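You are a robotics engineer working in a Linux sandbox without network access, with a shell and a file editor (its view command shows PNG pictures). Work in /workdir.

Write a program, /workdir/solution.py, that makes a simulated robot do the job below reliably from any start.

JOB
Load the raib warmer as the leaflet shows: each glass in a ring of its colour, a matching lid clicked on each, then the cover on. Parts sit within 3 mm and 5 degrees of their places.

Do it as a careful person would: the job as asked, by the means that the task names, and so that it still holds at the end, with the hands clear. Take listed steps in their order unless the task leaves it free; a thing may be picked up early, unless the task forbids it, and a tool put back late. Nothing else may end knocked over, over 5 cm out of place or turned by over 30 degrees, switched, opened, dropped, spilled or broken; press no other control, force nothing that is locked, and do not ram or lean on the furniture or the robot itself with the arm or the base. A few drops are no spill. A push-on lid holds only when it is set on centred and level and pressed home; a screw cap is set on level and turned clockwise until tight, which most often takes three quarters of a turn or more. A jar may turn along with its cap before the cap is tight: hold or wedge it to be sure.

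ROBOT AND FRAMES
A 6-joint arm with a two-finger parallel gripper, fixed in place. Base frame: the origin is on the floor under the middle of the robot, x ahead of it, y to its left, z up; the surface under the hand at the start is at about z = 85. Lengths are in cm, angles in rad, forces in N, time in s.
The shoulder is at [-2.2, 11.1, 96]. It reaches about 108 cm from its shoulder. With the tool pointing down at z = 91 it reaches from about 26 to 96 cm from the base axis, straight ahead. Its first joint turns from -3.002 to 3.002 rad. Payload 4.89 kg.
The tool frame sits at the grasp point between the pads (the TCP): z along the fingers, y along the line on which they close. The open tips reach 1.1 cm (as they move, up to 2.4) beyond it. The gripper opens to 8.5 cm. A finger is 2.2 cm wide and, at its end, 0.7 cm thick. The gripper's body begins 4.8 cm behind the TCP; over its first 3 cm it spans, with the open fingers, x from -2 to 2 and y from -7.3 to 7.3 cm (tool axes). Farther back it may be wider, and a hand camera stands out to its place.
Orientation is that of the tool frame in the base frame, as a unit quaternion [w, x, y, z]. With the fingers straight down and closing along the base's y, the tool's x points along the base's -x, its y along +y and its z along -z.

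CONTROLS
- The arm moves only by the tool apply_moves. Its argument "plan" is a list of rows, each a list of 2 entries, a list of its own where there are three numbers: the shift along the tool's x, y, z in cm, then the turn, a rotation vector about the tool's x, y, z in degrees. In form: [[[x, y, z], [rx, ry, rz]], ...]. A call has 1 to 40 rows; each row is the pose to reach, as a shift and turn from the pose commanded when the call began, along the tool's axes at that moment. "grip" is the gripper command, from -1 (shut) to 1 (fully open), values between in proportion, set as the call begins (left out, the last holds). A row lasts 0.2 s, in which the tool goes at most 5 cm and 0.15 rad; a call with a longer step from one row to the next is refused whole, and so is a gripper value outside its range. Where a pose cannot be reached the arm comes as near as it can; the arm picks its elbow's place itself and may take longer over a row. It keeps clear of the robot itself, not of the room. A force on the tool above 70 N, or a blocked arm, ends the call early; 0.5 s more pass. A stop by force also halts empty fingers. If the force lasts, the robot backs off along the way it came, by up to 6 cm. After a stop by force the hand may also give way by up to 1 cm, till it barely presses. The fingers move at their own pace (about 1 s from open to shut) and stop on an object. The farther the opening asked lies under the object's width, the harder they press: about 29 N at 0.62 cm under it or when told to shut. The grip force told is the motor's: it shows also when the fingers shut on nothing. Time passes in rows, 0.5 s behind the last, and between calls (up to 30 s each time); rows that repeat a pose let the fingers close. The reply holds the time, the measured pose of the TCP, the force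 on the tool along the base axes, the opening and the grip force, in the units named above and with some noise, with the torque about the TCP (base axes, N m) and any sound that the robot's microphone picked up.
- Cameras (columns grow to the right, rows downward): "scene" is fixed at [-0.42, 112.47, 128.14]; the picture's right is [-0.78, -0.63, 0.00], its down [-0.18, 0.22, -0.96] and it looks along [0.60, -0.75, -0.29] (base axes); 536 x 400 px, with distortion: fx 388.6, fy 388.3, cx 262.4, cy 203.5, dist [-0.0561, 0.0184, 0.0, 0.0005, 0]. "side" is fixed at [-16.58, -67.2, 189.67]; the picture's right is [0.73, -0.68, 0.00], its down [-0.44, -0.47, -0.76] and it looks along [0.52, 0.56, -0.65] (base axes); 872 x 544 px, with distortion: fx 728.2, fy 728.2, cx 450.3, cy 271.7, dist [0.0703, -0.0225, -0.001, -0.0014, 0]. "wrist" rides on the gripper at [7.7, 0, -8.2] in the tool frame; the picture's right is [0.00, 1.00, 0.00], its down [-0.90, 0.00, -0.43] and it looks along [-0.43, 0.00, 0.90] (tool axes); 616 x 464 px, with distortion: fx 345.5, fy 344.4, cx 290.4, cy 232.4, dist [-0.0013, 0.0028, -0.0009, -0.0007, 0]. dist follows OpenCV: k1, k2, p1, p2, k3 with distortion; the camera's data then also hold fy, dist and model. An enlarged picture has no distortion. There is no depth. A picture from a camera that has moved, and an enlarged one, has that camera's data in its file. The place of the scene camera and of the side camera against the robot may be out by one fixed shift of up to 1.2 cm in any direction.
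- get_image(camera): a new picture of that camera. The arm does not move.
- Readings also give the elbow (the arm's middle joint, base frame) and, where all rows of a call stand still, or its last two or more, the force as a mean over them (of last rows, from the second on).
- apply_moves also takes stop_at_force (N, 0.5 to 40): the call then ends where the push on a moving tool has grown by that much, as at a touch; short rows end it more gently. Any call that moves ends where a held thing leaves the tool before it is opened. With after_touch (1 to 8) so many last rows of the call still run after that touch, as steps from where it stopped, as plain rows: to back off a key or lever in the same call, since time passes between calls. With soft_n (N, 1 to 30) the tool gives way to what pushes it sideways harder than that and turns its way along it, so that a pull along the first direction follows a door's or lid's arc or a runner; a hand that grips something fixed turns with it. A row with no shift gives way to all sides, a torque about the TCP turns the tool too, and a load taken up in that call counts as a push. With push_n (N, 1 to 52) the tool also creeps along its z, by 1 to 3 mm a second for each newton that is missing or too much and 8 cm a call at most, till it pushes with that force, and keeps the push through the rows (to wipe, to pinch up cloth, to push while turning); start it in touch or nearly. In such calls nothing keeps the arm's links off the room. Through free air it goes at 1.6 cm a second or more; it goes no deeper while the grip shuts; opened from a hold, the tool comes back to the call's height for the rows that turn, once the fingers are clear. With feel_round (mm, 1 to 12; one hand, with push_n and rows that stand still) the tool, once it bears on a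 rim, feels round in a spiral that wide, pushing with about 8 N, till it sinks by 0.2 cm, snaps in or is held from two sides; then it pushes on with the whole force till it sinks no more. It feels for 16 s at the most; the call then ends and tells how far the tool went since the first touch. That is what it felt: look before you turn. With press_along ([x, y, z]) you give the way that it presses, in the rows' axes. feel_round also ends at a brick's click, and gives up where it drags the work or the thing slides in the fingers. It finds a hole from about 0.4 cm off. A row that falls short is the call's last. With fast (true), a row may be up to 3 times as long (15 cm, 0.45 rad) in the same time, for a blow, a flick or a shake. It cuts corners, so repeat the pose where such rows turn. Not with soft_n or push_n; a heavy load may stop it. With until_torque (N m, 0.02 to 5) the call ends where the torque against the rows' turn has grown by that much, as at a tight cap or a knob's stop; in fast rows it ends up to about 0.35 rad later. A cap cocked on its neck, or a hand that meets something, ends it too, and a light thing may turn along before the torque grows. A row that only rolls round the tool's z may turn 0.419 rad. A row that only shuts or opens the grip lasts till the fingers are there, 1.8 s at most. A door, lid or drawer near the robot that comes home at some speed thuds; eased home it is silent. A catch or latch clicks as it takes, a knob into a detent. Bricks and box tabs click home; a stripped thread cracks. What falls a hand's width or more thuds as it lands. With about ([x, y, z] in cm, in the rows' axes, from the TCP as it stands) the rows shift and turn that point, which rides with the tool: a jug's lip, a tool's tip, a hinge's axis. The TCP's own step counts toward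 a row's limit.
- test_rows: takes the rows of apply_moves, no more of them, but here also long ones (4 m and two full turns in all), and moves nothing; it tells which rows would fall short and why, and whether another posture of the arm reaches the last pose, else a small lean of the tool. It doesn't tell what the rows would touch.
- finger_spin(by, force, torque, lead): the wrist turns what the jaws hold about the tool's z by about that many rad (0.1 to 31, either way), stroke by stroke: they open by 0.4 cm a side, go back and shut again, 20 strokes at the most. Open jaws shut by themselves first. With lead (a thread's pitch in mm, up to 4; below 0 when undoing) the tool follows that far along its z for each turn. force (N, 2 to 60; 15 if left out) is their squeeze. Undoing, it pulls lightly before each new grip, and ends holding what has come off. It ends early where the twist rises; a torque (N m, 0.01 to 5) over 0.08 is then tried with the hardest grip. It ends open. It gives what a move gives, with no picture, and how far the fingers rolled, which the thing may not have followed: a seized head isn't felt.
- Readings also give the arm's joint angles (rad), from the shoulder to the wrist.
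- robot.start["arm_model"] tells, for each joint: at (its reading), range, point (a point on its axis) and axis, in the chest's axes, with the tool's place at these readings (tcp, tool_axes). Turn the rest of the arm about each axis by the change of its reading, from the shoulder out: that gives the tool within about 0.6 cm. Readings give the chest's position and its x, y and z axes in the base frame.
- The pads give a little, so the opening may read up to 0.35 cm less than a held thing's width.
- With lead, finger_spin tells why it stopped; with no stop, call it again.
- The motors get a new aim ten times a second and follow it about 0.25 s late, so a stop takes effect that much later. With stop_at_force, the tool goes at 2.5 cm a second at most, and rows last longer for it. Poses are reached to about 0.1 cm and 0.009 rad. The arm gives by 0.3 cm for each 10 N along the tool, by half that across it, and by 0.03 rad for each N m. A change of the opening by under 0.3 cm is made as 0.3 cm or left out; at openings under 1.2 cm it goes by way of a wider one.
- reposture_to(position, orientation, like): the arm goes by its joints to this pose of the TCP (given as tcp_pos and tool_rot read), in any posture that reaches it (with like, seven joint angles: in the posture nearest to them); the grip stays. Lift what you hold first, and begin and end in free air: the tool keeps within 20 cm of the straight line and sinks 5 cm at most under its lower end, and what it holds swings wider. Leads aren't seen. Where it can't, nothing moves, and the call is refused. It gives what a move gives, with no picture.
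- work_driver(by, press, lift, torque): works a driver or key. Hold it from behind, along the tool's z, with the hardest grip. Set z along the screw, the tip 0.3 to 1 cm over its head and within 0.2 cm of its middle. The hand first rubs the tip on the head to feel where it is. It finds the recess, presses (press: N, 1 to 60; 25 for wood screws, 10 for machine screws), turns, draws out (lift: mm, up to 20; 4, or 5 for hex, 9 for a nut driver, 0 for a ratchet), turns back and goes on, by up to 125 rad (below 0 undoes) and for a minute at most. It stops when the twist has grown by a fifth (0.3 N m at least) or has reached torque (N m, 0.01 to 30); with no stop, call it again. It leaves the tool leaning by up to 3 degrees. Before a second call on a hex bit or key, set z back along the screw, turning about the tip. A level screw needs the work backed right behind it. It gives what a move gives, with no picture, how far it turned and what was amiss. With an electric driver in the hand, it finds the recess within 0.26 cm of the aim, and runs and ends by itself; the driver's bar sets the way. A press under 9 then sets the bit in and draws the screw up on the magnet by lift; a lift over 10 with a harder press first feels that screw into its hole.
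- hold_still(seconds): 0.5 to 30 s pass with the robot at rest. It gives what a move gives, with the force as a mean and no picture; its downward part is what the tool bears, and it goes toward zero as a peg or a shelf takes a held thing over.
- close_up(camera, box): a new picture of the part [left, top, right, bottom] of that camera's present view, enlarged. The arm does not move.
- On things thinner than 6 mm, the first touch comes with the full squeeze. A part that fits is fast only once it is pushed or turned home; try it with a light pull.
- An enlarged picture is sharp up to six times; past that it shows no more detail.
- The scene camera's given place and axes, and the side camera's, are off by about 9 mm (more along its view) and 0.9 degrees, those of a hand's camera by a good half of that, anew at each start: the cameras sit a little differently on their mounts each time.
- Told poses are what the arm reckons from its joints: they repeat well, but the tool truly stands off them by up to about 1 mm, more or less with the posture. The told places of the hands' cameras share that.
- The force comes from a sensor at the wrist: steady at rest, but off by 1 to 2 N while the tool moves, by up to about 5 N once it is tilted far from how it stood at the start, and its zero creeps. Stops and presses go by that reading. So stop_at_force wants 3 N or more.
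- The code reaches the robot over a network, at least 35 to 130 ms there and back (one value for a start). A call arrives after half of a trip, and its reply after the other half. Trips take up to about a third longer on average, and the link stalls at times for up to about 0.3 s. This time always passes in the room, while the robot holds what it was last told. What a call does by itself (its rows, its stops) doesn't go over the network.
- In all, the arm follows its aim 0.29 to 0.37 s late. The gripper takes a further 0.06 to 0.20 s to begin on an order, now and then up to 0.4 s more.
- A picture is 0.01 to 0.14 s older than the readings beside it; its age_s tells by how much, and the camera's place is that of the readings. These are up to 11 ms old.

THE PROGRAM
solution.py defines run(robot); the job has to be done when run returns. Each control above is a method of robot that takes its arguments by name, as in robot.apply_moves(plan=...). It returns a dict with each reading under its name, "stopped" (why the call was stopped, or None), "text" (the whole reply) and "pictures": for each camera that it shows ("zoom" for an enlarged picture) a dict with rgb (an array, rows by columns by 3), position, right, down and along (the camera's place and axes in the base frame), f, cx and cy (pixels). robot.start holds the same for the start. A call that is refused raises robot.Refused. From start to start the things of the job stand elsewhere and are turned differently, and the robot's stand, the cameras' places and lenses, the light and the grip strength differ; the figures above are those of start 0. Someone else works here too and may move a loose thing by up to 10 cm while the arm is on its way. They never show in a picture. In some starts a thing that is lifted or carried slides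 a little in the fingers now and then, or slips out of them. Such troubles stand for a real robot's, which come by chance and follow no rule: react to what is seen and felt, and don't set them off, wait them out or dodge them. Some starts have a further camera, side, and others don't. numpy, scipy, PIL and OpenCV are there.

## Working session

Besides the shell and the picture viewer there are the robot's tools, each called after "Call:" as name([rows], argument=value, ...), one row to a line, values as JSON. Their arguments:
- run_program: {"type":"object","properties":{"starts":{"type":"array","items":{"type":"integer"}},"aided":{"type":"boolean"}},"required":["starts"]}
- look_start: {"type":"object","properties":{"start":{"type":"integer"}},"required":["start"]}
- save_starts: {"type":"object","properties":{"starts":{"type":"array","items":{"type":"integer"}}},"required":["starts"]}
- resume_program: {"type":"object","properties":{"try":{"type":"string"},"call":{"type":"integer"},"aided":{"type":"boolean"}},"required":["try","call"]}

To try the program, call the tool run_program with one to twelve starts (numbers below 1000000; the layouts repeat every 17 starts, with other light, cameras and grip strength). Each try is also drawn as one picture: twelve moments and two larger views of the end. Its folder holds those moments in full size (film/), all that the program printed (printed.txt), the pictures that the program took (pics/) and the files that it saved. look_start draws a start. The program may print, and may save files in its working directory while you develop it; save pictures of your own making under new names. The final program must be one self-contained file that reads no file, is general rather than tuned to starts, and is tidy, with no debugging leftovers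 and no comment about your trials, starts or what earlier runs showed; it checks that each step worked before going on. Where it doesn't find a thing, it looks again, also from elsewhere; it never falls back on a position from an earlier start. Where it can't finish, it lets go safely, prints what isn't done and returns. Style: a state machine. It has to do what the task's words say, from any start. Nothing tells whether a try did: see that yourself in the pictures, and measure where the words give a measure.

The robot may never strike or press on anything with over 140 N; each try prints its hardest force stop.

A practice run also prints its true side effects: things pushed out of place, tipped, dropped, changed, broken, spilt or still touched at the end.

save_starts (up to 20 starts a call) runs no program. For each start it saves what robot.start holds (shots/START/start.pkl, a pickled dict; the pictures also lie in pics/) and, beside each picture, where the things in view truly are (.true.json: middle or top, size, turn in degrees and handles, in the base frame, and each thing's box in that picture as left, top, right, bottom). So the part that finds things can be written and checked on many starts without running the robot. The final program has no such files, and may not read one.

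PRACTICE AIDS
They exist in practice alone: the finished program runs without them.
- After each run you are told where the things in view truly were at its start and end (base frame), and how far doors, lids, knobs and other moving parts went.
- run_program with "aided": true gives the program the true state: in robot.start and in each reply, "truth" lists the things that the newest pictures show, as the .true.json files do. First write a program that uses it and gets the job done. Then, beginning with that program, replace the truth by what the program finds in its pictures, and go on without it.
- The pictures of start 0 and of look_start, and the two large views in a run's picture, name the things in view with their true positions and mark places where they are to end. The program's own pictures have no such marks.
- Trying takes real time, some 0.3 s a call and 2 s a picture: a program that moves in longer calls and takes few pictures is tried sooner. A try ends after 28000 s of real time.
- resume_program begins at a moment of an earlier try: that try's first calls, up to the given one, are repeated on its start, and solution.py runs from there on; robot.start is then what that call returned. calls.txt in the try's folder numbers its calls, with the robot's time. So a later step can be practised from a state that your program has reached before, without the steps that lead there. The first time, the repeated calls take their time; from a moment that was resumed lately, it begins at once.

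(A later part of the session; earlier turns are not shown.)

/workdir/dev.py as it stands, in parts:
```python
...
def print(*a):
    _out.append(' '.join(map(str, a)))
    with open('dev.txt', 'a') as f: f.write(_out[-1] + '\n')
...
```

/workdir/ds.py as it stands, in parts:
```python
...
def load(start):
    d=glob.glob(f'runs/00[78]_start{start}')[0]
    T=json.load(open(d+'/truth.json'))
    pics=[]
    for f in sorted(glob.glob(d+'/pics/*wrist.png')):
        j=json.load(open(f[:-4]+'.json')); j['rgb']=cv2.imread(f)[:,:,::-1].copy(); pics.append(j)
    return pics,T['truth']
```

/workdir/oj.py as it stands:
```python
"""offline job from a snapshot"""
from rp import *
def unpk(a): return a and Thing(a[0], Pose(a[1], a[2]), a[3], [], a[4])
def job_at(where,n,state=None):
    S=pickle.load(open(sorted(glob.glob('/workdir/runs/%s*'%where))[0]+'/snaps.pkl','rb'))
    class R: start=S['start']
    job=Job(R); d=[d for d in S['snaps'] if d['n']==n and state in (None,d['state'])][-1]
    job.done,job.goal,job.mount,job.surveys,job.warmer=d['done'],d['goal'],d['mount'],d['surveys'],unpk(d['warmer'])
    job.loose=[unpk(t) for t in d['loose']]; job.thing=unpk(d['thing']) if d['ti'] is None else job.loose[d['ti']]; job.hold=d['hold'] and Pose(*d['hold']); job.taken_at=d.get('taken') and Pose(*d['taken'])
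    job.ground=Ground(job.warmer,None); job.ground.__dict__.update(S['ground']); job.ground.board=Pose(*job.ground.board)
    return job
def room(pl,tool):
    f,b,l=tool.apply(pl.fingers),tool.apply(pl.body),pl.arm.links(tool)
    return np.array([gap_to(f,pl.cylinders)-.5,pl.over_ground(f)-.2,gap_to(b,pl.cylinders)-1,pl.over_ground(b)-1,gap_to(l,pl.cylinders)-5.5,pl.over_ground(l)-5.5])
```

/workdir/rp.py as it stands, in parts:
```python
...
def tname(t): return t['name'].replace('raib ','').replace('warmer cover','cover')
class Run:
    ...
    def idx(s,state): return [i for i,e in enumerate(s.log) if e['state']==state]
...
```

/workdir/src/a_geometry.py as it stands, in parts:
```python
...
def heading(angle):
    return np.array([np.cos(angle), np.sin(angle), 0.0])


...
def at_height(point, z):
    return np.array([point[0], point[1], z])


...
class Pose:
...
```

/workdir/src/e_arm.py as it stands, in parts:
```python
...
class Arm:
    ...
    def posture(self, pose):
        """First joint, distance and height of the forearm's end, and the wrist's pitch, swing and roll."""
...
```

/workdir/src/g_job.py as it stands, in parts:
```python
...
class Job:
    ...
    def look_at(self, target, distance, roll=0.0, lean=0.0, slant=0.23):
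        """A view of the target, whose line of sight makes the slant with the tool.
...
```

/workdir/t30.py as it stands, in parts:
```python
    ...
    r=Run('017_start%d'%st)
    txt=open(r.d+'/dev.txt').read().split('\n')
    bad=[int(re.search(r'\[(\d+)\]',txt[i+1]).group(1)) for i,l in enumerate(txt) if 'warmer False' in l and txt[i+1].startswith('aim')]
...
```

View /workdir/pics/a.png

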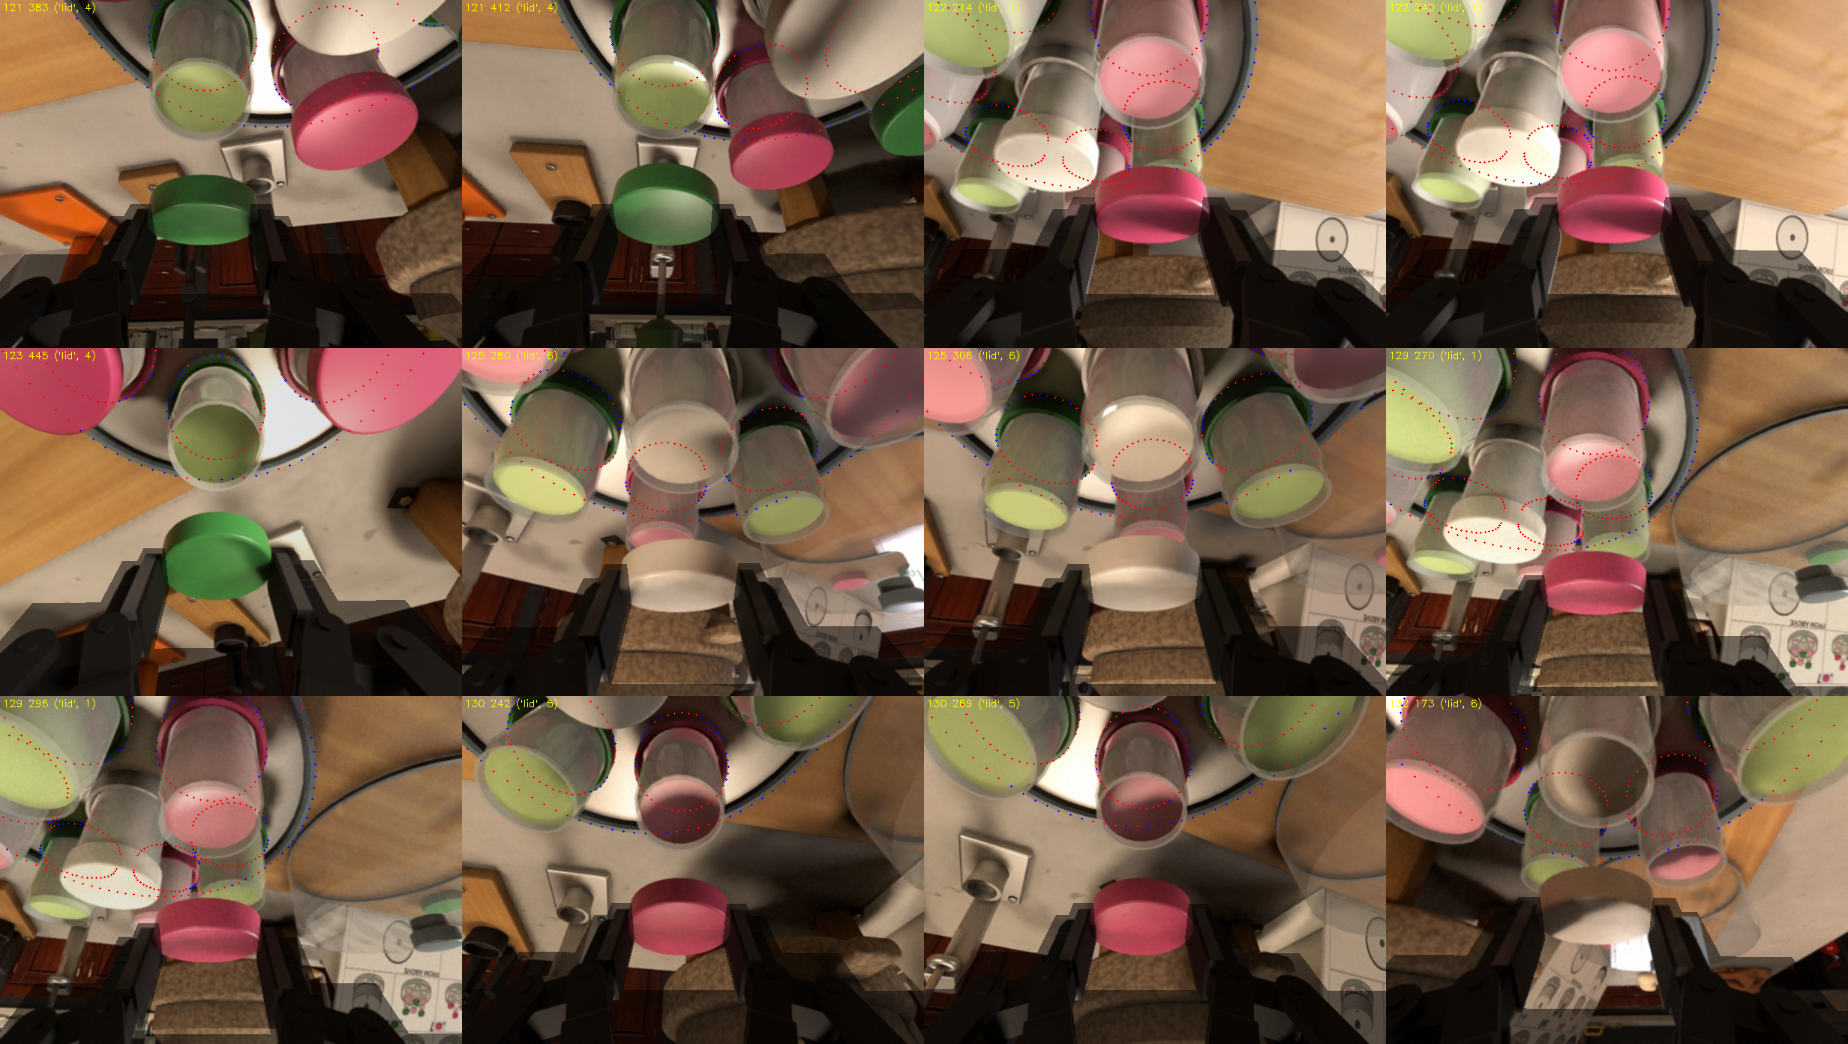

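```bash
cd /workdir && grep -n -B2 -A6 "left the" runs/01[2-7]*/dev.txt | grep -v "^[^ ]*-      " | cut -c1-210 | sed 's/runs\///; s/\/dev.txt//' | head -150
```

```text
012_start100-95-   ~ 141 [ 69.28 -31.85  91.49] F [-0.6, -0.3, 0.4] gap 5.9 []
012_start100-96-   there True s0.92 moved [-0.06  0.08 -0.01] err [-0.    0.21  0.07] tilt 0/0
012_start100:97:   ~ 144 [ 69.27 -31.83  95.44] F [-0.4, -0.1, 0.2] gap 3.49 ['stopped in row 2: the held thing left the tool; the commande']
012_start100:98:TROUBLE in grip call 144 the arm was stopped (stopped in row 2: the held thing left the tool; the commanded pose is now the measured one)
012_start100:99:green glass: the arm was stopped (stopped in row 2: the held thing left the tool; the commanded pose is now the measured one)
012_start100-100-recover [144] 0.0s 
012_start100-101-   warmer True s0.58 moved [-0.02  0.04  0.  ] no truth
012_start100-102-survey [147] 25.1s 
--
012_start100-139-   there True s0.93 moved [-0.01 -0.07 -0.  ] err [ 0.02 -0.17  0.12] tilt 0/0
012_start100-140-grip [194] 0.1s gap 5.0 lean 5 pitch 5 roll -48
012_start100:141:   ~ 201 [ 70.83  42.68 100.45] F [-0.5, 0.7, -0.5] gap 1.04 ['stopped in row 7: the held thing left the tool; the commande']
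012_start100:142:TROUBLE in aim call 201 the arm was stopped (stopped in row 7: the held thing left the tool; the commanded pose is now the measured one)
012_start100:143:white lid: the arm was stopped (stopped in row 7: the held thing left the tool; the commanded pose is now the measured one)
012_start100-144-recover [201] 0.0s 
012_start100-145-   warmer True s0.60 moved [0.07 0.07 0.  ] no truth
012_start100-146-survey [203] 7.0s 
--
014_start116-151-   ~ 230 [48.38  3.7  88.07] F [1.8, 0.6, 1.1] gap 5.93 []
014_start116-152-   there True s0.80 moved [ 0.04  0.   -0.  ] err [-0.05  0.08 -0.15] tilt 90/90
014_start116:153:   ~ 233 [48.34  3.71 92.08] F [1.8, 0.2, 0.3] gap 2.69 ['stopped in row 2: the held thing left the tool; the commande']
014_start116:154:TROUBLE in grip call 233 the arm was stopped (stopped in row 2: the held thing left the tool; the commanded pose is now the measured one)
014_start116:155:pink glass: the arm was stopped (stopped in row 2: the held thing left the tool; the commanded pose is now the measured one)
014_start116-156-recover [233] 0.0s 
014_start116-157-relocate [236] 2.9s 
--
017_start121-259-   warmer False s0.72 moved [0. 0. 0.] err [-0.03  0.11  0.07] tilt 0/0
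017_start121-260-aim [455] 0.4s 
017_start121:261:   ~ 468 [ 33.9   42.14 119.95] F [0.1, -1.1, 0.1] gap 1.4 ['heard: thud', 'stopped in row 21: the held thing left the tool; the command']
017_start121:262:TROUBLE in find_warmer call 468 the arm was stopped (stopped in row 21: the held thing left the tool; the commanded pose is now the measured one)
017_start121:263:green lid: the arm was stopped (stopped in row 21: the held thing left the tool; the commanded pose is now the measured one)
017_start121-264-   ~ 469 [ 33.91  42.17 119.95] F [0.1, -0.6, 0.6] gap 6.08 ['heard: thud']
017_start121-265-recover [468] 0.0s 
017_start121-266-relocate [470] 0.7s 
017_start121-268-   warmer True s0.74 moved [0.01 0.01 0.  ] err [-0.02  0.12  0.07] tilt 0/0
017_start121-269-survey [477] 3.5s 
--
017_start123-100-   there True s0.91 moved [-0.04  0.02 -0.  ] err [-0.04 -0.05  0.05] tilt 0/0
017_start123-101-grip [145] 0.3s gap 4.51 lean 5 pitch 5 roll -25
017_start123:102:   ~ 152 [ 77.3  -11.65 103.22] F [-0.4, 0.1, -0.8] gap 0.0 ['stopped in row 4: the held thing left the tool; the commande']
017_start123:103:TROUBLE in aim call 152 the arm was stopped (stopped in row 4: the held thing left the tool; the commanded pose is now the measured one)
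017_start123:104:green glass: the arm was stopped (stopped in row 4: the held thing left the tool; the commanded pose is now the measured one)
017_start123-105-recover [152] 0.0s 
017_start123-106-relocate [154] 1.3s 
--
017_start123-285-   warmer False s0.87 moved [0. 0. 0.] err [ 0.04 -0.13  0.06] tilt 0/0
017_start123-286-aim [445] 0.4s 
017_start123:287:   ~ 461 [ 33.86  19.16 119.57] F [0.0, 0.2, -0.7] gap 0.0 ['heard: thud', 'stopped in row 14: the held thing left the tool; the command']
017_start123:288:TROUBLE in find_warmer call 461 the arm was stopped (stopped in row 14: the held thing left the tool; the commanded pose is now the measured one)
017_start123:289:green lid: the arm was stopped (stopped in row 14: the held thing left the tool; the commanded pose is now the measured one)
017_start123-290-recover [461] 0.0s 
017_start123-291-relocate [463] 0.5s 
017_start123-293-   warmer True s0.74 moved [0.02 0.03 0.  ] err [ 0.06 -0.1   0.06] tilt 0/0
017_start123-294-survey [470] 3.5s 
--
017_start126-47-   there True s0.96 moved [-0.08 -0.02 -0.  ] err [-0.2  -0.07  0.08] tilt 0/0
017_start126-48-grip [76] 0.3s gap 4.6 lean 10 pitch 10 roll -33
017_start126:49:   ~ 83 [ 70.73 -15.87 103.18] F [-0.6, -0.5, -0.4] gap 0.0 ['stopped in row 5: the held thing left the tool; the commande']
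017_start126:50:TROUBLE in aim call 83 the arm was stopped (stopped in row 5: the held thing left the tool; the commanded pose is now the measured one)
017_start126:51:pink glass: the arm was stopped (stopped in row 5: the held thing left the tool; the commanded pose is now the measured one)
017_start126-52-recover [83] 0.0s 
017_start126-53-relocate [85] 5.0s 
--
017_start129-58-   ~ 96 [ 77.17 -12.1   91.35] F [-0.2, -0.2, 0.7] gap 5.88 []
017_start129-59-   there True s0.85 moved [-0.09 -0.   -0.02] err [-0.17 -0.13  0.02] tilt 0/0
017_start129:60:   ~ 99 [ 77.11 -12.14  95.39] F [0.0, -0.3, 0.2] gap 1.25 ['stopped in row 2: the held thing left the tool; the commande']
017_start129:61:TROUBLE in grip call 99 the arm was stopped (stopped in row 2: the held thing left the tool; the commanded pose is now the measured one)
017_start129:62:pink glass: the arm was stopped (stopped in row 2: the held thing left the tool; the commanded pose is now the measured one)
017_start129-63-recover [99] 0.0s 
017_start129-64-relocate [102] 1.5s 
--
017_start129-179-   warmer False s0.61 moved [0. 0. 0.] err [ 0.05 -0.14  0.04] tilt 0/0
017_start129-180-aim [296] 0.2s 
017_start129:181:   ~ 318 [ 36.84  30.84 119.67] F [0.0, -0.2, -0.4] gap 3.2 ['heard: thud', 'stopped in row 10: the held thing left the tool; the command']
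017_start129:182:TROUBLE in find_warmer call 318 the arm was stopped (stopped in row 10: the held thing left the tool; the commanded pose is now the measured one)
017_start129:183:pink lid: the arm was stopped (stopped in row 10: the held thing left the tool; the commanded pose is now the measured one)
017_start129-184-recover [318] 0.0s 
017_start129-185-relocate [320] 0.7s 
--
017_start133-246-   ~ 397 [74.13 37.07 96.68] F [-0.3, 0.7, 0.8] gap 4.73 []
017_start133-247-   there True s0.68 moved [-0.    0.04 -0.01] err [-0.12  0.12  0.12] tilt 0/0
017_start133:248:   ~ 400 [ 74.08  37.05 100.7 ] F [-0.5, 0.5, 0.2] gap 0.0 ['stopped in row 2: the held thing left the tool; the commande']
017_start133:249:TROUBLE in grip call 400 the arm was stopped (stopped in row 2: the held thing left the tool; the commanded pose is now the measured one)
017_start133:250:cover: the arm was stopped (stopped in row 2: the held thing left the tool; the commanded pose is now the measured one)
017_start133-251-recover [400] 0.0s 
017_start133-252-relocate [402] 0.7s 
017_start133-254-   there True s0.84 moved [ 0.03 -0.   -0.  ] err [-0.08  0.08  0.12] tilt 0/0
017_start133-255-approach [409] 0.2s cover [74.22 37.18 91.32] err [-0.08  0.08  0.12] tilt 0/0
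017_start133-256-   ~ 414 [74.23 37.19 96.68] F [-0.5, 0.6, 0.4] gap 4.68 []
```

```bash
cd /workdir && cat > t31.py <<'EOF'
from rp import *
for d in sorted(glob.glob('runs/01[2347]*')):
    try: log=pickle.load(open(d+'/log.pkl','rb'))
    except Exception as e: continue
    last={}
    prev=None
    out=[]
    for i,e in enumerate(log):
        for t in e['truth']:
            key=t.get('id',None) or t['name']
        cur=[(tname(t),np.array(t['centre'])) for t in e['truth']]
        for n,c in cur:
            seen=last.setdefault(n,[])
            if not any(np.linalg.norm(c-s)<1.0 for s in seen):
                if i>25 and c[2]<92: out.append((e['n'],e['state'],e.get('done'),n,np.round(c,1).tolist()))
                seen.append(c)
    print(d,[o for o in out if any(k in o[3] for k in ('glass','lid','cover','warmer'))])
EOF
python3 t31.py | cut -c1-700
```

```text
runs/012_start100 [(170, 'approach', 6, 'green glass', [64.2, -33.8, 89.3]), (206, 'survey', 7, 'white lid', [69.3, 51.5, 85.6]), (206, 'survey', 7, 'pink lid', [77.9, 45.2, 86.8]), (308, 'approach', 7, 'white lid', [44.1, 24.0, 85.6])]
runs/013_start100 [(133, 'relocate', 4, 'green glass', [60.6, -42.3, 89.3])]
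runs/014_start101 []
runs/014_start104 [(171, 'relocate', 6, 'green glass', [40.3, 21.2, 87.3])]
runs/014_start108 [(309, 'approach', 3, 'pink glass', [43.9, 18.7, 88.1])]
runs/014_start111 [(318, 'grip', 12, 'green lid', [72.9, 83.3, 85.6])]
runs/014_start116 [(162, 'relocate', 2, 'pink glass', [43.4, 2.2, 87.3]), (213, 'relocate', 2, 'pink glass', [49.0, 3.7, 87.3])]
runs/017_start121 [(175, 'study', 6, 'green glass', [42.0, 21.4, 87.3]), (216, 'approach', 6, 'green glass', [43.3, 24.0, 88.1]), (473, 'relocate', 13, 'green lid', [-45.3, 64.2, 0.6])]
runs/017_start122 [(208, 'approach', 8, 'cover', [53.0, 46.3, 90.0]), (275, 'approach', 8, 'pink lid', [53.3, 16.3, 85.6]), (426, 'approach', 12, 'green lid', [53.2, 16.3, 85.6])]
runs/017_start123 [(136, 'approach', 4, 'green glass', [63.4, -9.7, 89.3]), (157, 'relocate', 4, 'green glass', [77.8, -18.8, 89.3]), (381, 'approach', 10, 'pink lid', [43.0, 63.7, 85.6]), (466, 'relocate', 13, 'green lid', [17.5, 18.3, 2.5])]
runs/017_start124 []
runs/017_start125 [(118, 'approach', 3, 'pink glass', [43.1, 26.1, 88.1]), (135, 'approach', 4, 'green glass', [65.8, 5.8, 89.3]), (138, 'relocate', 4, 'green glass', [64.9, 7.7, 89.3]), (207, 'study', 6, 'green glass', [41.9, 23.7, 87.3]), (248, 'approach', 6, 'green glass', [43.1, 26.1, 88.1]), (368, 'approach', 7, 'white lid', [42.9, 63.4, 85.6]), (403, 'approach', 8, 'cover', [43.1, 63.7, 90.0])]
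runs/017_start126 [(140, 'study', 3, 'pink glass', [37.0, 31.6, 87.3]), (163, 'approach', 3, 'pink glass', [37.9, 33.9, 88.1])]
runs/017_start127 [(172, 'study', 6, 'green glass', [33.3, -35.6, 87.3]), (196, 'approach', 6, 'green glass', [38.2, -33.4, 88.1])]
runs/017_start129 [(191, 'study', 6, 'green glass', [41.4, 18.7, 87.3]), (214, 'approach', 6, 'green glass', [42.5, 21.2, 88.1]), (323, 'relocate', 8, 'pink lid', [34.5, 24.7, 85.6]), (376, 'relocate', 9, 'pink lid', [43.0, 28.9, 85.6])]
runs/017_start130 [(306, 'approach', 10, 'pink lid', [43.2, 26.1, 85.6]), (373, 'approach', 12, 'green lid', [43.0, 63.7, 85.6])]
runs/017_start131 [(135, 'study', 3, 'pink glass', [37.1, 29.6, 87.3]), (158, 'approach', 3, 'pink glass', [38.1, 31.6, 88.1])]
runs/017_start132 [(234, 'approach', 7, 'white lid', [48.1, 63.8, 85.6]), (268, 'approach', 8, 'cover', [48.0, 63.8, 90.0]), (335, 'approach', 8, 'pink lid', [48.1, 33.8, 85.6])]
runs/017_start133 [(104, 'approach', 2, 'pink glass', [48.1, -33.4, 88.1]), (148, 'study', 3, 'pink glass', [45.2, 0.9, 87.3]), (172, 'approach', 3, 'pink glass', [48.2, 3.8, 88.1])]
```

```bash
cd /workdir && grep -n -B4 "fell short" runs/017*/dev.txt | grep -E "TROUBLE|~" | cut -c1-260 | sed 's/runs\///; s/\/dev.txt//' | head -40; sed -n 232,242p runs/017_start122/calls.txt | cut -c1-300
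```

```text
017_start122-142-   ~ 240 [ 25.03  29.26 119.84] F [-0.1, -0.2, 0.6] gap 5.0 ['out of reach, approached as far as the arm can: row 15 (row ']
017_start122:143:TROUBLE in find_warmer call 240 the arm fell short of its way
017_start122-149-   ~ 266 [ 24.94  28.82 119.71] F [-0.5, -0.3, 0.6] gap 5.0 ['out of reach, approached as far as the arm can: row 15 (row ']
017_start122:150:TROUBLE in find_warmer call 266 the arm fell short of its way
017_start122-222-   ~ 389 [ 25.02  29.   120.02] F [-0.4, -0.1, 1.0] gap 5.0 ['out of reach, approached as far as the arm can: row 15 (row ']
017_start122:223:TROUBLE in find_warmer call 389 the arm fell short of its way
017_start122-229-   ~ 417 [ 25.05  28.67 119.84] F [-0.2, -0.4, 0.6] gap 5.0 ['out of reach, approached as far as the arm can: row 15 (row ']
017_start122:230:TROUBLE in find_warmer call 417 the arm fell short of its way
017_start125-174-   ~ 306 [ 25.06  28.87 119.74] F [0.4, -0.2, -0.6] gap 4.96 ['out of reach, approached as far as the arm can: row 15 (row ']
017_start125:175:TROUBLE in find_warmer call 306 the arm fell short of its way
017_start125-181-   ~ 332 [ 24.97  28.63 119.78] F [0.5, 0.0, -0.6] gap 4.99 ['out of reach, approached as far as the arm can: row 15 (row ']
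017_start125:182:TROUBLE in find_warmer call 332 the arm fell short of its way
017_start125-185-   ~ 333 [ 25.27  29.15 119.47] F [0.5, 0.1, -0.4] gap 4.99 ['out of reach, approached as far as the arm can: row 2 (row 2']
017_start125:186:TROUBLE in park call 333 the arm fell short of its way
017_start125-192-   ~ 359 [ 25.12  29.04 119.95] F [0.2, 0.4, -0.7] gap 4.96 ['out of reach, approached as far as the arm can: row 15 (row ']
017_start125:193:TROUBLE in find_warmer call 359 the arm fell short of its way
017_start129-174-   ~ 296 [ 25.14  28.83 119.78] F [0.2, -0.5, -0.5] gap 5.0 ['out of reach, approached as far as the arm can: row 15 (row ']
017_start129:175:TROUBLE in find_warmer call 296 the arm fell short of its way
017_start130-159-   ~ 269 [ 25.    28.53 119.77] F [0.1, 0.4, -0.9] gap 4.95 ['out of reach, approached as far as the arm can: row 15 (row ']
017_start130:160:TROUBLE in find_warmer call 269 the arm fell short of its way
017_start130-167-   ~ 297 [ 25.06  28.88 119.46] F [-0.2, 0.4, -0.6] gap 4.95 ['out of reach, approached as far as the arm can: row 15 (row ']
017_start130:168:TROUBLE in find_warmer call 297 the arm fell short of its way
017_start132-116-   ~ 199 [ 25.05  28.87 119.69] F [1.0, -0.2, 0.3] gap 5.0 ['out of reach, approached as far as the arm can: row 15 (row ']
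017_start132:117:TROUBLE in find_warmer call 199 the arm fell short of its way
017_start132-123-   ~ 225 [ 25.09  28.37 119.56] F [0.9, -0.3, 0.1] gap 5.0 ['out of reach, approached as far as the arm can: row 15 (row ']
017_start132:124:TROUBLE in find_warmer call 225 the arm fell short of its way
017_start132-162-   ~ 300 [ 25.04  28.71 119.69] F [0.6, 0.1, -0.1] gap 5.0 ['out of reach, approached as far as the arm can: row 15 (row ']
017_start132:163:TROUBLE in find_warmer call 300 the arm fell short of its way
017_start132-169-   ~ 326 [ 24.97  28.67 119.54] F [0.6, -0.2, 0.4] gap 5.0 ['out of reach, approached as far as the arm can: row 15 (row ']
017_start132:170:TROUBLE in find_warmer call 326 the arm fell short of its way
232 423.8 s get_image
233 428.9 s apply_moves
234 430.4 s apply_moves
235 430.4 s get_image
236 433.2 s apply_moves
237 433.2 s get_image
238 437.2 s apply_moves
239 437.2 s get_image
240 441.0 s apply_moves
241 445.6 s apply_moves
242 445.6 s get_image
```

```bash
cd /workdir && cat > t32.py <<'EOF'
from oj import *
r=Run('017_start122'); job=job_at('017_start122',240,'recover'); arm=job.arm
for i in r.idx('find_warmer')[:12]:
    p=Pose(*r.log[i]['tool']); q=arm.posture(p); print(r.log[i]['n'],p.position,p.axis,q[1:3],np.degrees(q[[0,3,4,5]]))
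i=[i for i,e in enumerate(r.log) if e['n']==239][0]
arm.pose=Pose(*r.log[i]['tool']); arm.gap=5.0
class Stop(Exception): pass
def mv(*poses,**k):
    for p in poses:
        q=arm.posture(p); print('  ',p.position,p.axis,q[1:3],np.degrees(q[[0,3,4,5]]))
    raise Stop
arm.move=mv
try: job.look_at(at_height(arm.shoulder+46*heading(np.radians(45)),85),44)
except Stop: pass
EOF
python3 t32.py; grep -n "fell short" -B1 runs/017_start122/dev.txt | head -3; cat runs/017_start122/printed.txt | head
```

```text
2 [ 67.5   16.4  119.59] [-0. -0. -1.] [52.29 47.8 ] [  2.91  -0.09  90.12 -11.94]
218 [ 77.    16.06 119.72] [-0. -0. -1.] [61.6  47.93] [  2.24  -0.07  90.09 -10.54]
220 [ 67.5   16.5  119.65] [-0.  0. -1.] [52.32 47.88] [  2.92  -0.16  89.93 -11.99]
222 [ 50.91  44.9  119.72] [ 0. -0. -1.] [52.13 47.92] [ 33.    -0.04  90.28 -12.12]
224 [ 67.56 -16.38 119.34] [-0.    0.01 -1.  ] [52.36 47.58] [-27.12  -0.22  89.58 -12.35]
227 [ 22.64  61.52 119.64] [ 0.01  0.   -1.  ] [52.26 47.8 ] [ 62.93   0.21  90.3  -12.05]
230 [ 50.98 -44.87 119.76] [ 0. -0. -1.] [52.07 47.93] [-57.02   0.13  90.   -12.08]
232 [ 22.46 -61.41 119.78] [-0.   -0.01 -1.  ] [52.02 47.91] [-86.99   0.42  90.21 -12.05]
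235 [ 48.16  11.29 119.67] [ 0.  0. -1.] [31.49 47.84] [ -2.81   0.17  89.93 -17.8 ]
237 [ 36.92  30.84 119.67] [-0.01 -0.01 -1.  ] [31.8  47.95] [ 27.24  -0.46  90.09 -17.59]
239 [ 48.27 -11.21 119.62] [ 0.01  0.   -1.  ] [31.49 47.76] [-32.71   0.32  89.76 -18.18]
244 [ 76.83  16.1  119.7 ] [ 0. -0. -1.] [61.31 47.86] [  2.26   0.23  90.03 -10.58]
   [ 48.27 -11.21 119.62] [ 0.01  0.   -1.  ] [31.49 47.76] [-32.71   0.32  89.76 -18.18]
   [ 47.39  -7.97 119.62] [ 0.01  0.   -1.  ] [29.85 47.77] [-29.44   0.29  89.78 -18.14]
   [ 46.52  -4.73 119.62] [ 0.01  0.   -1.  ] [28.42 47.78] [-25.83   0.27  89.8  -18.1 ]
   [ 45.64  -1.5  119.62] [ 0.01  0.   -1.  ] [27.24 47.78] [-21.88   0.24  89.81 -18.07]
   [ 44.76   1.74 119.63] [ 0.  0. -1.] [26.33 47.79] [-17.6    0.22  89.83 -18.03]
   [ 43.89   4.98 119.63] [ 0.  0. -1.] [25.72 47.79] [-12.99   0.2   89.85 -18.  ]
   [ 43.01   8.22 119.63] [ 0.  0. -1.] [25.41 47.8 ] [ -8.12   0.17  89.87 -17.97]
   [ 42.14  11.46 119.63] [ 0.  0. -1.] [25.42 47.81] [ -3.04   0.15  89.89 -17.93]
   [ 41.26  14.7  119.63] [ 0.  0. -1.] [25.74 47.81] [  2.17   0.12  89.91 -17.9 ]
   [ 40.38  17.93 119.63] [ 0.  0. -1.] [26.37 47.82] [  7.43   0.1   89.93 -17.87]
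   [ 39.51  21.17 119.64] [ 0.  0. -1.] [27.29 47.82] [ 12.63   0.07  89.94 -17.83]
   [ 38.63  24.41 119.64] [ 0.  0. -1.] [28.49 47.83] [ 17.72   0.05  89.96 -17.8 ]
   [ 37.75  27.65 119.64] [ 0.  0. -1.] [29.93 47.84] [ 22.61   0.02  89.98 -17.77]
   [ 36.88  30.89 119.64] [-0.  0. -1.] [31.59 47.84] [ 27.27   0.    90.   -17.73]
   [ 36.88  30.89 119.64] [ 0.  0. -1.] [31.59 47.84] [ 27.27   0.    90.   -17.73]
142-   ~ 240 [ 25.03  29.26 119.84] F [-0.1, -0.2, 0.6] gap 5.0 ['out of reach, approached as far as the arm can: row 15 (row ']
143:TROUBLE in find_warmer call 240 the arm fell short of its way
144:pink lid: the arm fell short of its way
END done 15 calls 485 clock 946.3 troubles 4
```

```bash
cd /workdir && cat > t33.py <<'EOF'
import glob,re
for d in sorted(glob.glob('runs/017*')):
    L=open(d+'/dev.txt').read().split('\n')
    for i,l in enumerate(L):
        if l.startswith('aim') and 'goal' in l:
            hold=[x for x in L[i-3:i] if x.startswith('   hold')][-1]
            grip=[x for x in L[:i] if x.startswith('grip')][-1]
            j=i+1; ev=[]
            while j<len(L) and not L[j].startswith(('check','TROUBLE','END')): ev.append(L[j]); j+=1
            t=' '.join(ev)
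            flag=('FEEL ' if 'went since' in t or 'felt' in t or 'feel' in t else '')+('TOP ' if 'press_top' in t else '')+('TROUBLE' if L[j].startswith('TROUBLE') else '')
            if flag: print(d[-3:],flag,grip[grip.find('gap'):],'|',hold[8:],'|',l[l.find('glass'):] if 'glass' in l else 'GLASS/COVER')
EOF
python3 t33.py | cut -c1-200
```

```text
121 FEEL  gap 4.6 lean 0 pitch 0 roll -6 | s0.73 change [-0.06 -0.   -0.03] 0.4 err [-0.1   0.01  0.07] tilt 0/0 | GLASS/COVER
121 FEEL  gap 4.96 lean 0 pitch 0 roll -97 | s0.83 change [-0.01  0.    0.12] 1.4 err [ 0.11  0.07 -0.26] tilt 1/0 | glass err [-0.09  0.16  0.07] tilt 0/0
122 FEEL  gap 4.6 lean 0 pitch 0 roll 23 | s0.83 change [ 0.07 -0.   -0.08] 1.7 err [-0.14  0.17  0.12] tilt 2/0 | GLASS/COVER
122 FEEL  gap 4.56 lean 0 pitch 0 roll 19 | s0.78 change [-0.06  0.   -0.06] 0.2 err [-0.09  0.13  0.07] tilt 0/0 | GLASS/COVER
122 TOP  gap 5.0 lean 30 pitch 30 roll -115 | s0.92 change [-0.02  0.    0.04] 0.6 err [0.15 0.14 0.07] tilt 0/0 | glass err [0.06 0.09 0.04] tilt 0/0
122 FEEL  gap 5.0 lean 0 pitch 0 roll -28 | s0.88 change [ 0.08 -0.   -0.13] 5.0 err [-0.13  0.19  0.16] tilt 5/0 | glass err [0.06 0.15 0.04] tilt 0/0
122 FEEL  gap 5.04 lean 0 pitch 0 roll 4 | s0.86 change [-0.02  0.    0.03] 0.4 err [ 0.08  0.2  -0.05] tilt 0/0 | glass err [0.05 0.08 0.04] tilt 0/0
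122 FEEL  gap 5.04 lean 0 pitch 0 roll 0 | s0.83 change [-0.04  0.   -0.09] 2.3 err [-0.09  0.1   0.08] tilt 2/0 | glass err [0.06 0.11 0.04] tilt 0/0
123 FEEL  gap 4.51 lean 0 pitch 0 roll -25 | s0.80 change [ 0.04 -0.   -0.05] 0.4 err [-0.03  0.11  0.1 ] tilt 1/0 | GLASS/COVER
124 TOP  gap 5.04 lean 0 pitch 0 roll -137 | s0.93 change [ 0.1 -0.  -0. ] 1.7 err [-0.18 -0.03  0.08] tilt 2/0 | glass err [-0.15 -0.06  0.05] tilt 0/0
124 TOP  gap 5.04 lean 0 pitch 0 roll -82 | s0.89 change [-0.02  0.    0.21] 2.4 err [-0.17  0.01 -0.13] tilt 2/0 | glass err [-0.15 -0.06  0.05] tilt 0/0
124 TOP  gap 5.04 lean 14 pitch 10 roll -37 | s0.95 change [ 0.05  0.   -0.07] 0.2 err [-0.22 -0.1   0.01] tilt 1/2 | glass err [-0.14 -0.08  0.05] tilt 0/0
124 FEEL  gap 5.0 lean 0 pitch 0 roll -61 | s0.98 change [ 0.03 -0.    0.03] 0.6 err [-0.16 -0.13  0.04] tilt 1/1 | glass err [-0.1  -0.04  0.05] tilt 0/0
124 FEEL  gap 5.0 lean 15 pitch 5 roll -83 | s0.93 change [ 0.08  0.   -0.03] 0.0 err [-0.09  0.1  -0.03] tilt 0/1 | glass err [-0.16  0.1   0.05] tilt 0/0
125 FEEL  gap 4.61 lean 0 pitch 0 roll -36 | s0.84 change [-0.01 -0.   -0.06] 0.5 err [-0.18 -0.07  0.07] tilt 1/0 | GLASS/COVER
125 FEEL  gap 4.96 lean 0 pitch 0 roll -1 | s0.79 change [-0.04  0.   -0.09] 0.7 err [-0.21 -0.22  0.14] tilt 1/0 | glass err [ 0.01 -0.15  0.07] tilt 0/0
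125 FEEL TOP  gap 4.99 lean 25 pitch 25 roll 6 | s0.90 change [-0.01  0.   -0.07] 0.8 err [-0.27 -0.06  0.11] tilt 1/0 | glass err [-0.12 -0.21  0.07] tilt 0/0
125 TOP  gap 4.99 lean 20 pitch 20 roll -41 | s0.69 change [-0.02 -0.   -0.14] 1.0 err [-0.21 -0.2   0.09] tilt 1/1 | glass err [ 0.   -0.16  0.07] tilt 0/0
125 FEEL  gap 5.04 lean 0 pitch 0 roll -113 | s0.77 change [-0.05 -0.   -0.1 ] 1.0 err [-0.12  0.09  0.19] tilt 1/0 | glass err [-0.05 -0.08  0.07] tilt 0/0
126 TOP  gap 5.04 lean 0 pitch 0 roll 7 | s0.82 change [0.01 0.   0.07] 0.2 err [ 0.04  0.03 -0.  ] tilt 0/0 | glass err [-0.1  -0.06  0.09] tilt 0/0
126 FEEL  gap 4.97 lean 0 pitch 0 roll -53 | s0.93 change [-0.   -0.    0.13] 0.7 err [ 0.01 -0.18 -0.01] tilt 1/1 | glass err [ 0.01 -0.06  0.09] tilt 0/0
127 TOP  gap 5.03 lean 0 pitch 0 roll -22 | s0.93 change [-0.09 -0.    0.17] 1.9 err [ 0.02  0.07 -0.17] tilt 2/0 | glass err [-0.04  0.15  0.01] tilt 0/0
127 TOP  gap 5.03 lean 1 pitch 0 roll -99 | s0.94 change [ 0.12 -0.   -0.22] 1.9 err [-0.03  0.09  0.06] tilt 2/1 | glass err [-0.06  0.08  0.01] tilt 0/0
129 TOP  gap 5.05 lean 4 pitch 20 roll -47 | s0.87 change [-0.04 -0.   -0.08] 1.6 err [-0.05 -0.22 -0.  ] tilt 2/2 | glass err [-0.02 -0.18  0.04] tilt 0/0
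130 FEEL  gap 4.56 lean 0 pitch 0 roll 33 | s0.88 change [ 0.1  -0.   -0.03] 1.3 err [-0.21  0.    0.05] tilt 1/0 | GLASS/COVER
130 TOP  gap 4.95 lean 25 pitch 25 roll -34 | s1.00 change [-0.07  0.   -0.05] 1.1 err [-0.19 -0.18 -0.04] tilt 1/1 | glass err [-0.03 -0.15 -0.04] tilt 0/0
130 FEEL  gap 4.95 lean 0 pitch 0 roll -22 | s1.00 change [ 0.01 -0.    0.04] 0.5 err [ 0.1  -0.21 -0.09] tilt 1/1 | glass err [ 0.1  -0.17 -0.04] tilt 0/0
130 TOP  gap 5.03 lean 22 pitch 0 roll -7 | s0.95 change [ 0.1   0.   -0.22] 0.0 err [-0.04 -0.1   0.  ] tilt 0/3 | glass err [ 0.01 -0.08 -0.04] tilt 0/0
131 FEEL  gap 4.59 lean 0 pitch 0 roll 61 | s0.68 change [-0.02 -0.   -0.06] 0.9 err [-0.07  0.27  0.03] tilt 1/0 | GLASS/COVER
131 TOP  gap 5.03 lean 10 pitch 10 roll -40 | s0.86 change [-0.06  0.    0.13] 0.2 err [-0.02 -0.08 -0.12] tilt 0/0 | glass err [-0.04  0.08  0.  ] tilt 0/0
131 TOP  gap 5.0 lean 0 pitch 0 roll -43 | s0.79 change [0.   0.   0.01] 1.4 err [-0.1   0.09  0.04] tilt 2/0 | glass err [-0.01  0.17  0.  ] tilt 0/0
132 FEEL TOP  gap 5.04 lean 20 pitch 20 roll 18 | s0.98 change [ 0.    0.   -0.06] 1.6 err [ 0.01 -0.02  0.09] tilt 2/0 | glass err [ 0.13 -0.07  0.03] tilt 0/0
133 FEEL TOP  gap 4.99 lean 15 pitch 15 roll -34 | s0.98 change [0.05 0.   0.02] 0.4 err [-0.08  0.    0.07] tilt 0/0 | glass err [-0.08  0.05  0.07] tilt 0/0
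133 FEEL  gap 5.04 lean 10 pitch 10 roll 146 | s0.93 change [ 0.05 -0.    0.09] 0.1 err [-0.1   0.08 -0.01] tilt 0/1 | glass err [-0.03  0.13  0.07] tilt 0/0
```

```bash
cd /workdir && cat > t34.py <<'EOF'
import glob,re
for d in sorted(glob.glob('runs/017_start12[2457]'))+sorted(glob.glob('runs/017_start13[23]')):
    L=open(d+'/dev.txt').read().split('\n')
    for i,l in enumerate(L):
        if l.startswith('aim') and 'goal' in l:
            j=i+1; ev=[]
            while j<len(L) and not L[j].startswith(('check','TROUBLE','END')): ev.append(L[j]); j+=1
            t=' '.join(ev)
            if 'went since' in t or 'press_top' in t:
                print(d[-3:],l[l.find('goal'):l.find('goal')+28]); print('\n'.join(e[:150] for e in ev if '~' in e or 'inspect' in e))
EOF
python3 t34.py | cut -c1-150 | head -110
```

```text
122 goal [73.24 20.07 89.44]
   ~ 69 [73.3 20.  95.7] F [-1.3, -0.2, 0.0] gap 4.6 ['stopped in row 9: ']
   ~ 70 [73.26 19.98 94.64] F [-0.1, 0.1, 0.9] gap 4.6 ['the tool went since the first touch: [0.01, -0.05, -1.02]', 'stopped in row 2: it sank and be
   inspect s0.92 off [ 0.13 -0.04 -0.08] err [ 0.06  0.05 -0.04] tilt 0/0
122 goal [79.24  9.72 89.44]
   ~ 89 [79.15  9.75 95.62] F [-0.3, -0.3, -1.2] gap 4.56 ['stopped in row 9: ']
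   ~ 90 [78.92  9.59 94.72] F [1.2, 0.2, 0.5] gap 4.56 ['the tool went since the first touch: [-0.22, -0.16, 0.04]', 'stopped in row 2: it sank and be
   inspect s0.93 off [-0.07 -0.02  0.  ] err [0.05 0.12 0.04] tilt 0/0
122 goal [79.26 16.69 94.84] gla
   ~ 178 [79.07 16.78 97.56] F [-0.4, 0.0, 2.8] gap 5.0 ['stopped in row 11:']
   inspect s0.95 off [0.09 0.19 0.05] err [ 0.12  0.07 -0.05] tilt 1/0
   ~ 186 [79.33 16.74 98.47] F [-1.2, -1.1, 2.8] gap 0.0 ['heard: snap', 'stopped in row 17:']
   inspect s0.98 off [0.08 0.18 0.  ] err [ 0.12  0.16 -0.  ] tilt 1/0
122 goal [79.16  9.75 94.84] gla
   ~ 304 [79.21  9.74 98.01] F [-0.4, 0.3, 1.3] gap 5.0 ['stopped in row 6: ']
   ~ 305 [79.03  9.77 97.28] F [-0.5, -0.6, 2.5] gap 5.0 ['the tool went since the first touch: [-0.18, 0.02, -0.68]', 'stopped in row 2: it sank and 
   ~ 306 [79.05  9.71 96.92] F [-4.4, -0.9, 21.9] gap 5.0 ['heard: snap']
   inspect s0.81 off [ 0.01  0.06 -0.11] err [ 0.04  0.2  -0.11] tilt 0/0
122 goal [73.25 13.18 94.84] gla
   ~ 437 [73.25 13.2  97.8 ] F [-0.2, -0.3, 0.7] gap 5.04 ['stopped in row 7: ']
   ~ 438 [73.3  12.89 97.17] F [-1.9, 1.1, 9.2] gap 5.0 ['the tool went since the first touch: [0.04, -0.27, -0.42]']
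   ~ 439 [73.31 12.95 96.73] F [-6.0, 2.6, 29.3] gap 5.0 ['heard: snap']
   inspect s0.93 off [ 0.13 -0.08  0.06] err [0.13 0.12 0.05] tilt 2/0
122 goal [85.26 13.21 94.84] gla
   ~ 459 [85.19 13.2  97.81] F [-0.1, -0.2, 0.8] gap 5.04 ['stopped in row 6: ']
   ~ 460 [85.24 13.21 97.2 ] F [-3.3, -1.9, 8.2] gap 5.04 ['the tool went since the first touch: [0.04, 0.01, -0.04]']
   ~ 461 [85.21 13.17 96.31] F [-4.0, -3.9, 19.7] gap 5.0 ['heard: snap']
   inspect s0.98 off [-0.04  0.09  0.1 ] err [-0.05  0.06  0.09] tilt 3/0
124 goal [56.55 49.54 94.85] gla
   ~ 192 [56.59 49.54 97.28] F [0.9, -0.4, 1.3] gap 5.04 ['stopped in row 11:']
   ~ 193 [56.61 49.61 96.66] F [-0.1, -0.5, 17.3] gap 5.0 []
   inspect s0.88 off [-0.05  0.03  0.06] err [-0.2  -0.02 -0.04] tilt 1/0
   ~ 202 [56.56 49.63 98.45] F [-0.7, -0.7, 3.0] gap 0.0 ['heard: snap', 'stopped in row 17:']
   inspect s0.93 off [-0.    0.07 -0.01] err [-0.15  0.01 -0.01] tilt 2/0
124 goal [48.05 41.14 94.85] gla
   ~ 218 [48.14 41.23 97.36] F [0.2, -0.2, 0.7] gap 5.04 ['stopped in row 12:']
   ~ 219 [48.15 41.25 96.67] F [1.4, -0.5, 17.1] gap 5.04 []
   inspect s0.95 off [-0.05  0.05  0.15] err [-0.2  -0.02  0.05] tilt 1/0
   ~ 228 [48.09 41.11 98.47] F [-0.9, -0.9, 2.8] gap 0.0 ['heard: snap', 'stopped in row 16:']
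   inspect s0.95 off [-0.02  0.04  0.07] err [-0.16 -0.04  0.07] tilt 1/0
124 goal [59.76 38.02 94.85] gla
   ~ 254 [59.83 38.02 97.4 ] F [0.8, -0.9, 1.4] gap 5.04 ['stopped in row 11:']
   ~ 255 [59.82 38.1  96.68] F [0.8, -2.0, 16.3] gap 5.0 []
   inspect s0.89 off [0.01 0.02 0.12] err [-0.2  -0.05  0.02] tilt 1/0
   ~ 264 [59.75 38.03 98.47] F [-1.0, -0.6, 2.1] gap 0.0 ['heard: snap', 'stopped in row 17:']
   inspect s0.91 off [0.06 0.01 0.04] err [-0.15 -0.07  0.04] tilt 1/0
124 goal [50.   47.86 94.85] gla
   ~ 301 [49.99 47.99 97.81] F [0.0, -0.2, 0.0] gap 5.0 ['stopped in row 7: ']
   ~ 302 [50.25 47.95 97.17] F [-2.9, -3.2, 8.9] gap 4.96 ['the tool went since the first touch: [0.28, 0.0, -0.14]']
   ~ 303 [50.21 47.94 96.59] F [-6.6, -8.1, 25.8] gap 4.96 ['heard: snap']
   inspect s0.95 off [0.11 0.13 0.06] err [-0.1   0.    0.06] tilt 1/0
124 goal [53.14 36.4  94.85] gla
   ~ 331 [53.11 36.1  97.66] F [0.1, -0.5, 0.1] gap 5.0 ['stopped in row 8: ']
   ~ 332 [53.   36.86 97.29] F [1.5, -4.2, 8.1] gap 5.0 ['the tool went since the first touch: [-0.15, 0.72, -0.06]']
   ~ 333 [53.1  36.82 96.63] F [1.6, -8.2, 24.2] gap 5.0 ['heard: snap']
   inspect s0.84 off [-0.13  0.02 -0.05] err [-0.11  0.07 -0.05] tilt 1/0
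125 goal [63.19 22.92 89.47]
   ~ 171 [63.32 22.93 95.79] F [-0.3, 0.7, -0.4] gap 4.61 ['stopped in row 8: ']
   ~ 172 [63.19 23.01 94.68] F [0.0, 0.1, 0.3] gap 4.61 ['the tool went since the first touch: [-0.08, 0.03, -1.04]', 'stopped in row 2: it sank and b
   inspect s0.90 off [-0.   -0.03  0.14] err [-0.1  -0.2   0.22] tilt 0/0
125 goal [69.21 26.25 94.87] gla
   ~ 378 [69.16 26.23 97.85] F [0.5, 0.9, -0.8] gap 4.96 ['stopped in row 6: ']
   ~ 379 [69.16 26.28 97.29] F [-3.1, 0.2, 7.5] gap 4.96 ['the tool went since the first touch: [-0.05, 0.03, -0.02]']
   ~ 380 [69.19 26.3  97.15] F [-0.5, 0.2, 1.9] gap 4.96 ['heard: snap', 'stopped in row 10:']
   inspect s0.89 off [ 0.07 -0.12 -0.03] err [-0.03 -0.15 -0.  ] tilt 2/0
125 goal [63.08 29.69 94.87] gla
   ~ 413 [62.94 29.58 98.25] F [0.8, 0.8, 0.3] gap 4.99 ['stopped in row 6: ']
   ~ 414 [62.87 29.64 97.58] F [0.3, 1.6, 1.3] gap 4.99 ['the tool went since the first touch: [-0.06, 0.03, -0.63]', 'stopped in row 2: it sank and b
   inspect s0.91 off [ 0.03 -0.06  0.12] err [-0.02 -0.11  0.05] tilt 2/0
   ~ 422 [63.22 29.7  98.49] F [0.2, 1.0, 2.2] gap 0.0 ['heard: snap', 'stopped in row 16:']
   inspect s0.89 off [ 0.04 -0.02  0.06] err [-0.01 -0.17  0.08] tilt 2/0
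125 goal [69.2  33.04 94.87] gla
   ~ 485 [69.03 32.9  97.5 ] F [0.1, 1.7, 1.3] gap 4.99 ['stopped in row 10:']
   inspect s0.96 off [-0.06 -0.23  0.13] err [-0.03 -0.14  0.06] tilt 2/0
   ~ 493 [69.22 33.09 98.47] F [-0.5, 0.8, 2.5] gap 0.0 ['heard: snap', 'stopped in row 17:']
   inspect s0.95 off [-0.07 -0.22  0.02] err [-0.05 -0.13  0.04] tilt 2/0
125 goal [75.15 22.82 94.87] gla
   ~ 538 [75.18 22.83 97.91] F [0.2, 0.9, -0.5] gap 5.04 ['stopped in row 6: ']
   ~ 539 [75.   22.99 97.45] F [0.1, 0.9, 1.9] gap 5.04 ['the tool went since the first touch: [-0.19, 0.11, -0.41]', 'stopped in row 2: it sank and b
   ~ 540 [74.98 22.96 97.13] F [-0.2, 0.8, 2.0] gap 5.04 ['heard: snap', 'stopped in row 11:']
   inspect s0.96 off [-0.16 -0.03  0.07] err [-0.12 -0.03  0.1 ] tilt 3/0
127 goal [64.16 18.65 94.81] gla
   ~ 301 [64.2  18.63 97.27] F [-0.7, -0.2, 1.4] gap 5.03 ['stopped in row 12:']
   ~ 302 [64.19 18.67 96.56] F [0.3, -0.9, 18.2] gap 5.03 []
   inspect s0.96 off [-0.07  0.12  0.12] err [-0.09  0.08 -0.02] tilt 2/0
   ~ 311 [64.14 18.7  98.49] F [-1.3, -0.3, 3.4] gap 0.0 ['heard: snap', 'stopped in row 16:']
   inspect s0.96 off [-0.08  0.04  0.05] err [-0.06  0.14  0.01] tilt 3/0
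127 goal [70.14  8.28 94.81] gla
   ~ 355 [70.17  8.21 97.14] F [-0.9, 0.7, 0.7] gap 5.03 ['stopped in row 10:']
   ~ 356 [70.28  8.23 96.48] F [-3.5, 1.1, 17.8] gap 5.03 []
   inspect s0.94 off [-0.13  0.09  0.12] err [-0.11  0.1  -0.02] tilt 3/0
   ~ 365 [70.12  8.25 98.49] F [-1.3, 0.2, 2.7] gap 0.0 ['heard: snap', 'stopped in row 17:']
   inspect s0.94 off [-0.07  0.04  0.  ] err [-0.05  0.04 -0.04] tilt 2/0
132 goal [70.43 25.23 94.83] gla
   ~ 441 [70.25 25.21 98.13] F [1.3, 1.3, -0.8] gap 5.04 ['stopped in row 6: ']
   ~ 442 [70.31 25.14 97.58] F [0.2, 0.2, 6.9] gap 5.04 ['the tool went since the first touch: [0.06, -0.04, 0.0]']
   inspect s0.90 off [-0.02 -0.2  -0.02] err [ 0.14  0.   -0.14] tilt 2/0
   ~ 450 [70.46 25.16 98.52] F [-0.4, 0.4, 3.3] gap 0.0 ['heard: snap', 'stopped in row 17:']
   inspect s0.85 off [-0.07 -0.16  0.03] err [ 0.08 -0.06  0.02] tilt 1/0
133 goal [68.12 15.05 94.87] gla
   ~ 270 [68.04 15.   98.13] F [0.0, -0.6, 0.0] gap 4.99 ['stopped in row 6: ']
   ~ 271 [68.06 14.99 97.57] F [0.8, -2.0, 9.1] gap 4.99 ['the tool went since the first touch: [-0.02, 0.0, -0.02]']
   inspect s0.95 off [ 0.01 -0.03  0.13] err [-0.07  0.02  0.06] tilt 1/0
   ~ 279 [68.17 15.01 98.53] F [-0.4, 0.4, 3.3] gap 0.0 ['heard: snap', 'stopped in row 16:']
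   inspect s0.98 off [ 0.03 -0.02  0.04] err [-0.16  0.03  0.06] tilt 1/0
133 goal [68.07  8.13 94.87] gla
   ~ 364 [67.93  8.13 98.1 ] F [-0.2, 0.0, 0.6] gap 5.04 ['stopped in row 6: ']
   ~ 365 [68.01  8.08 97.49] F [0.3, 1.2, 7.5] gap 5.04 ['the tool went since the first touch: [-0.02, -0.01, 0.02]']
   ~ 366 [68.16  8.13 97.29] F [-0.2, -0.6, 1.9] gap 5.04 ['heard: snap', 'stopped in row 11:']
   inspect s0.91 off [-0.04  0.03  0.02] err [-0.1   0.08  0.04] tilt 1/0
```

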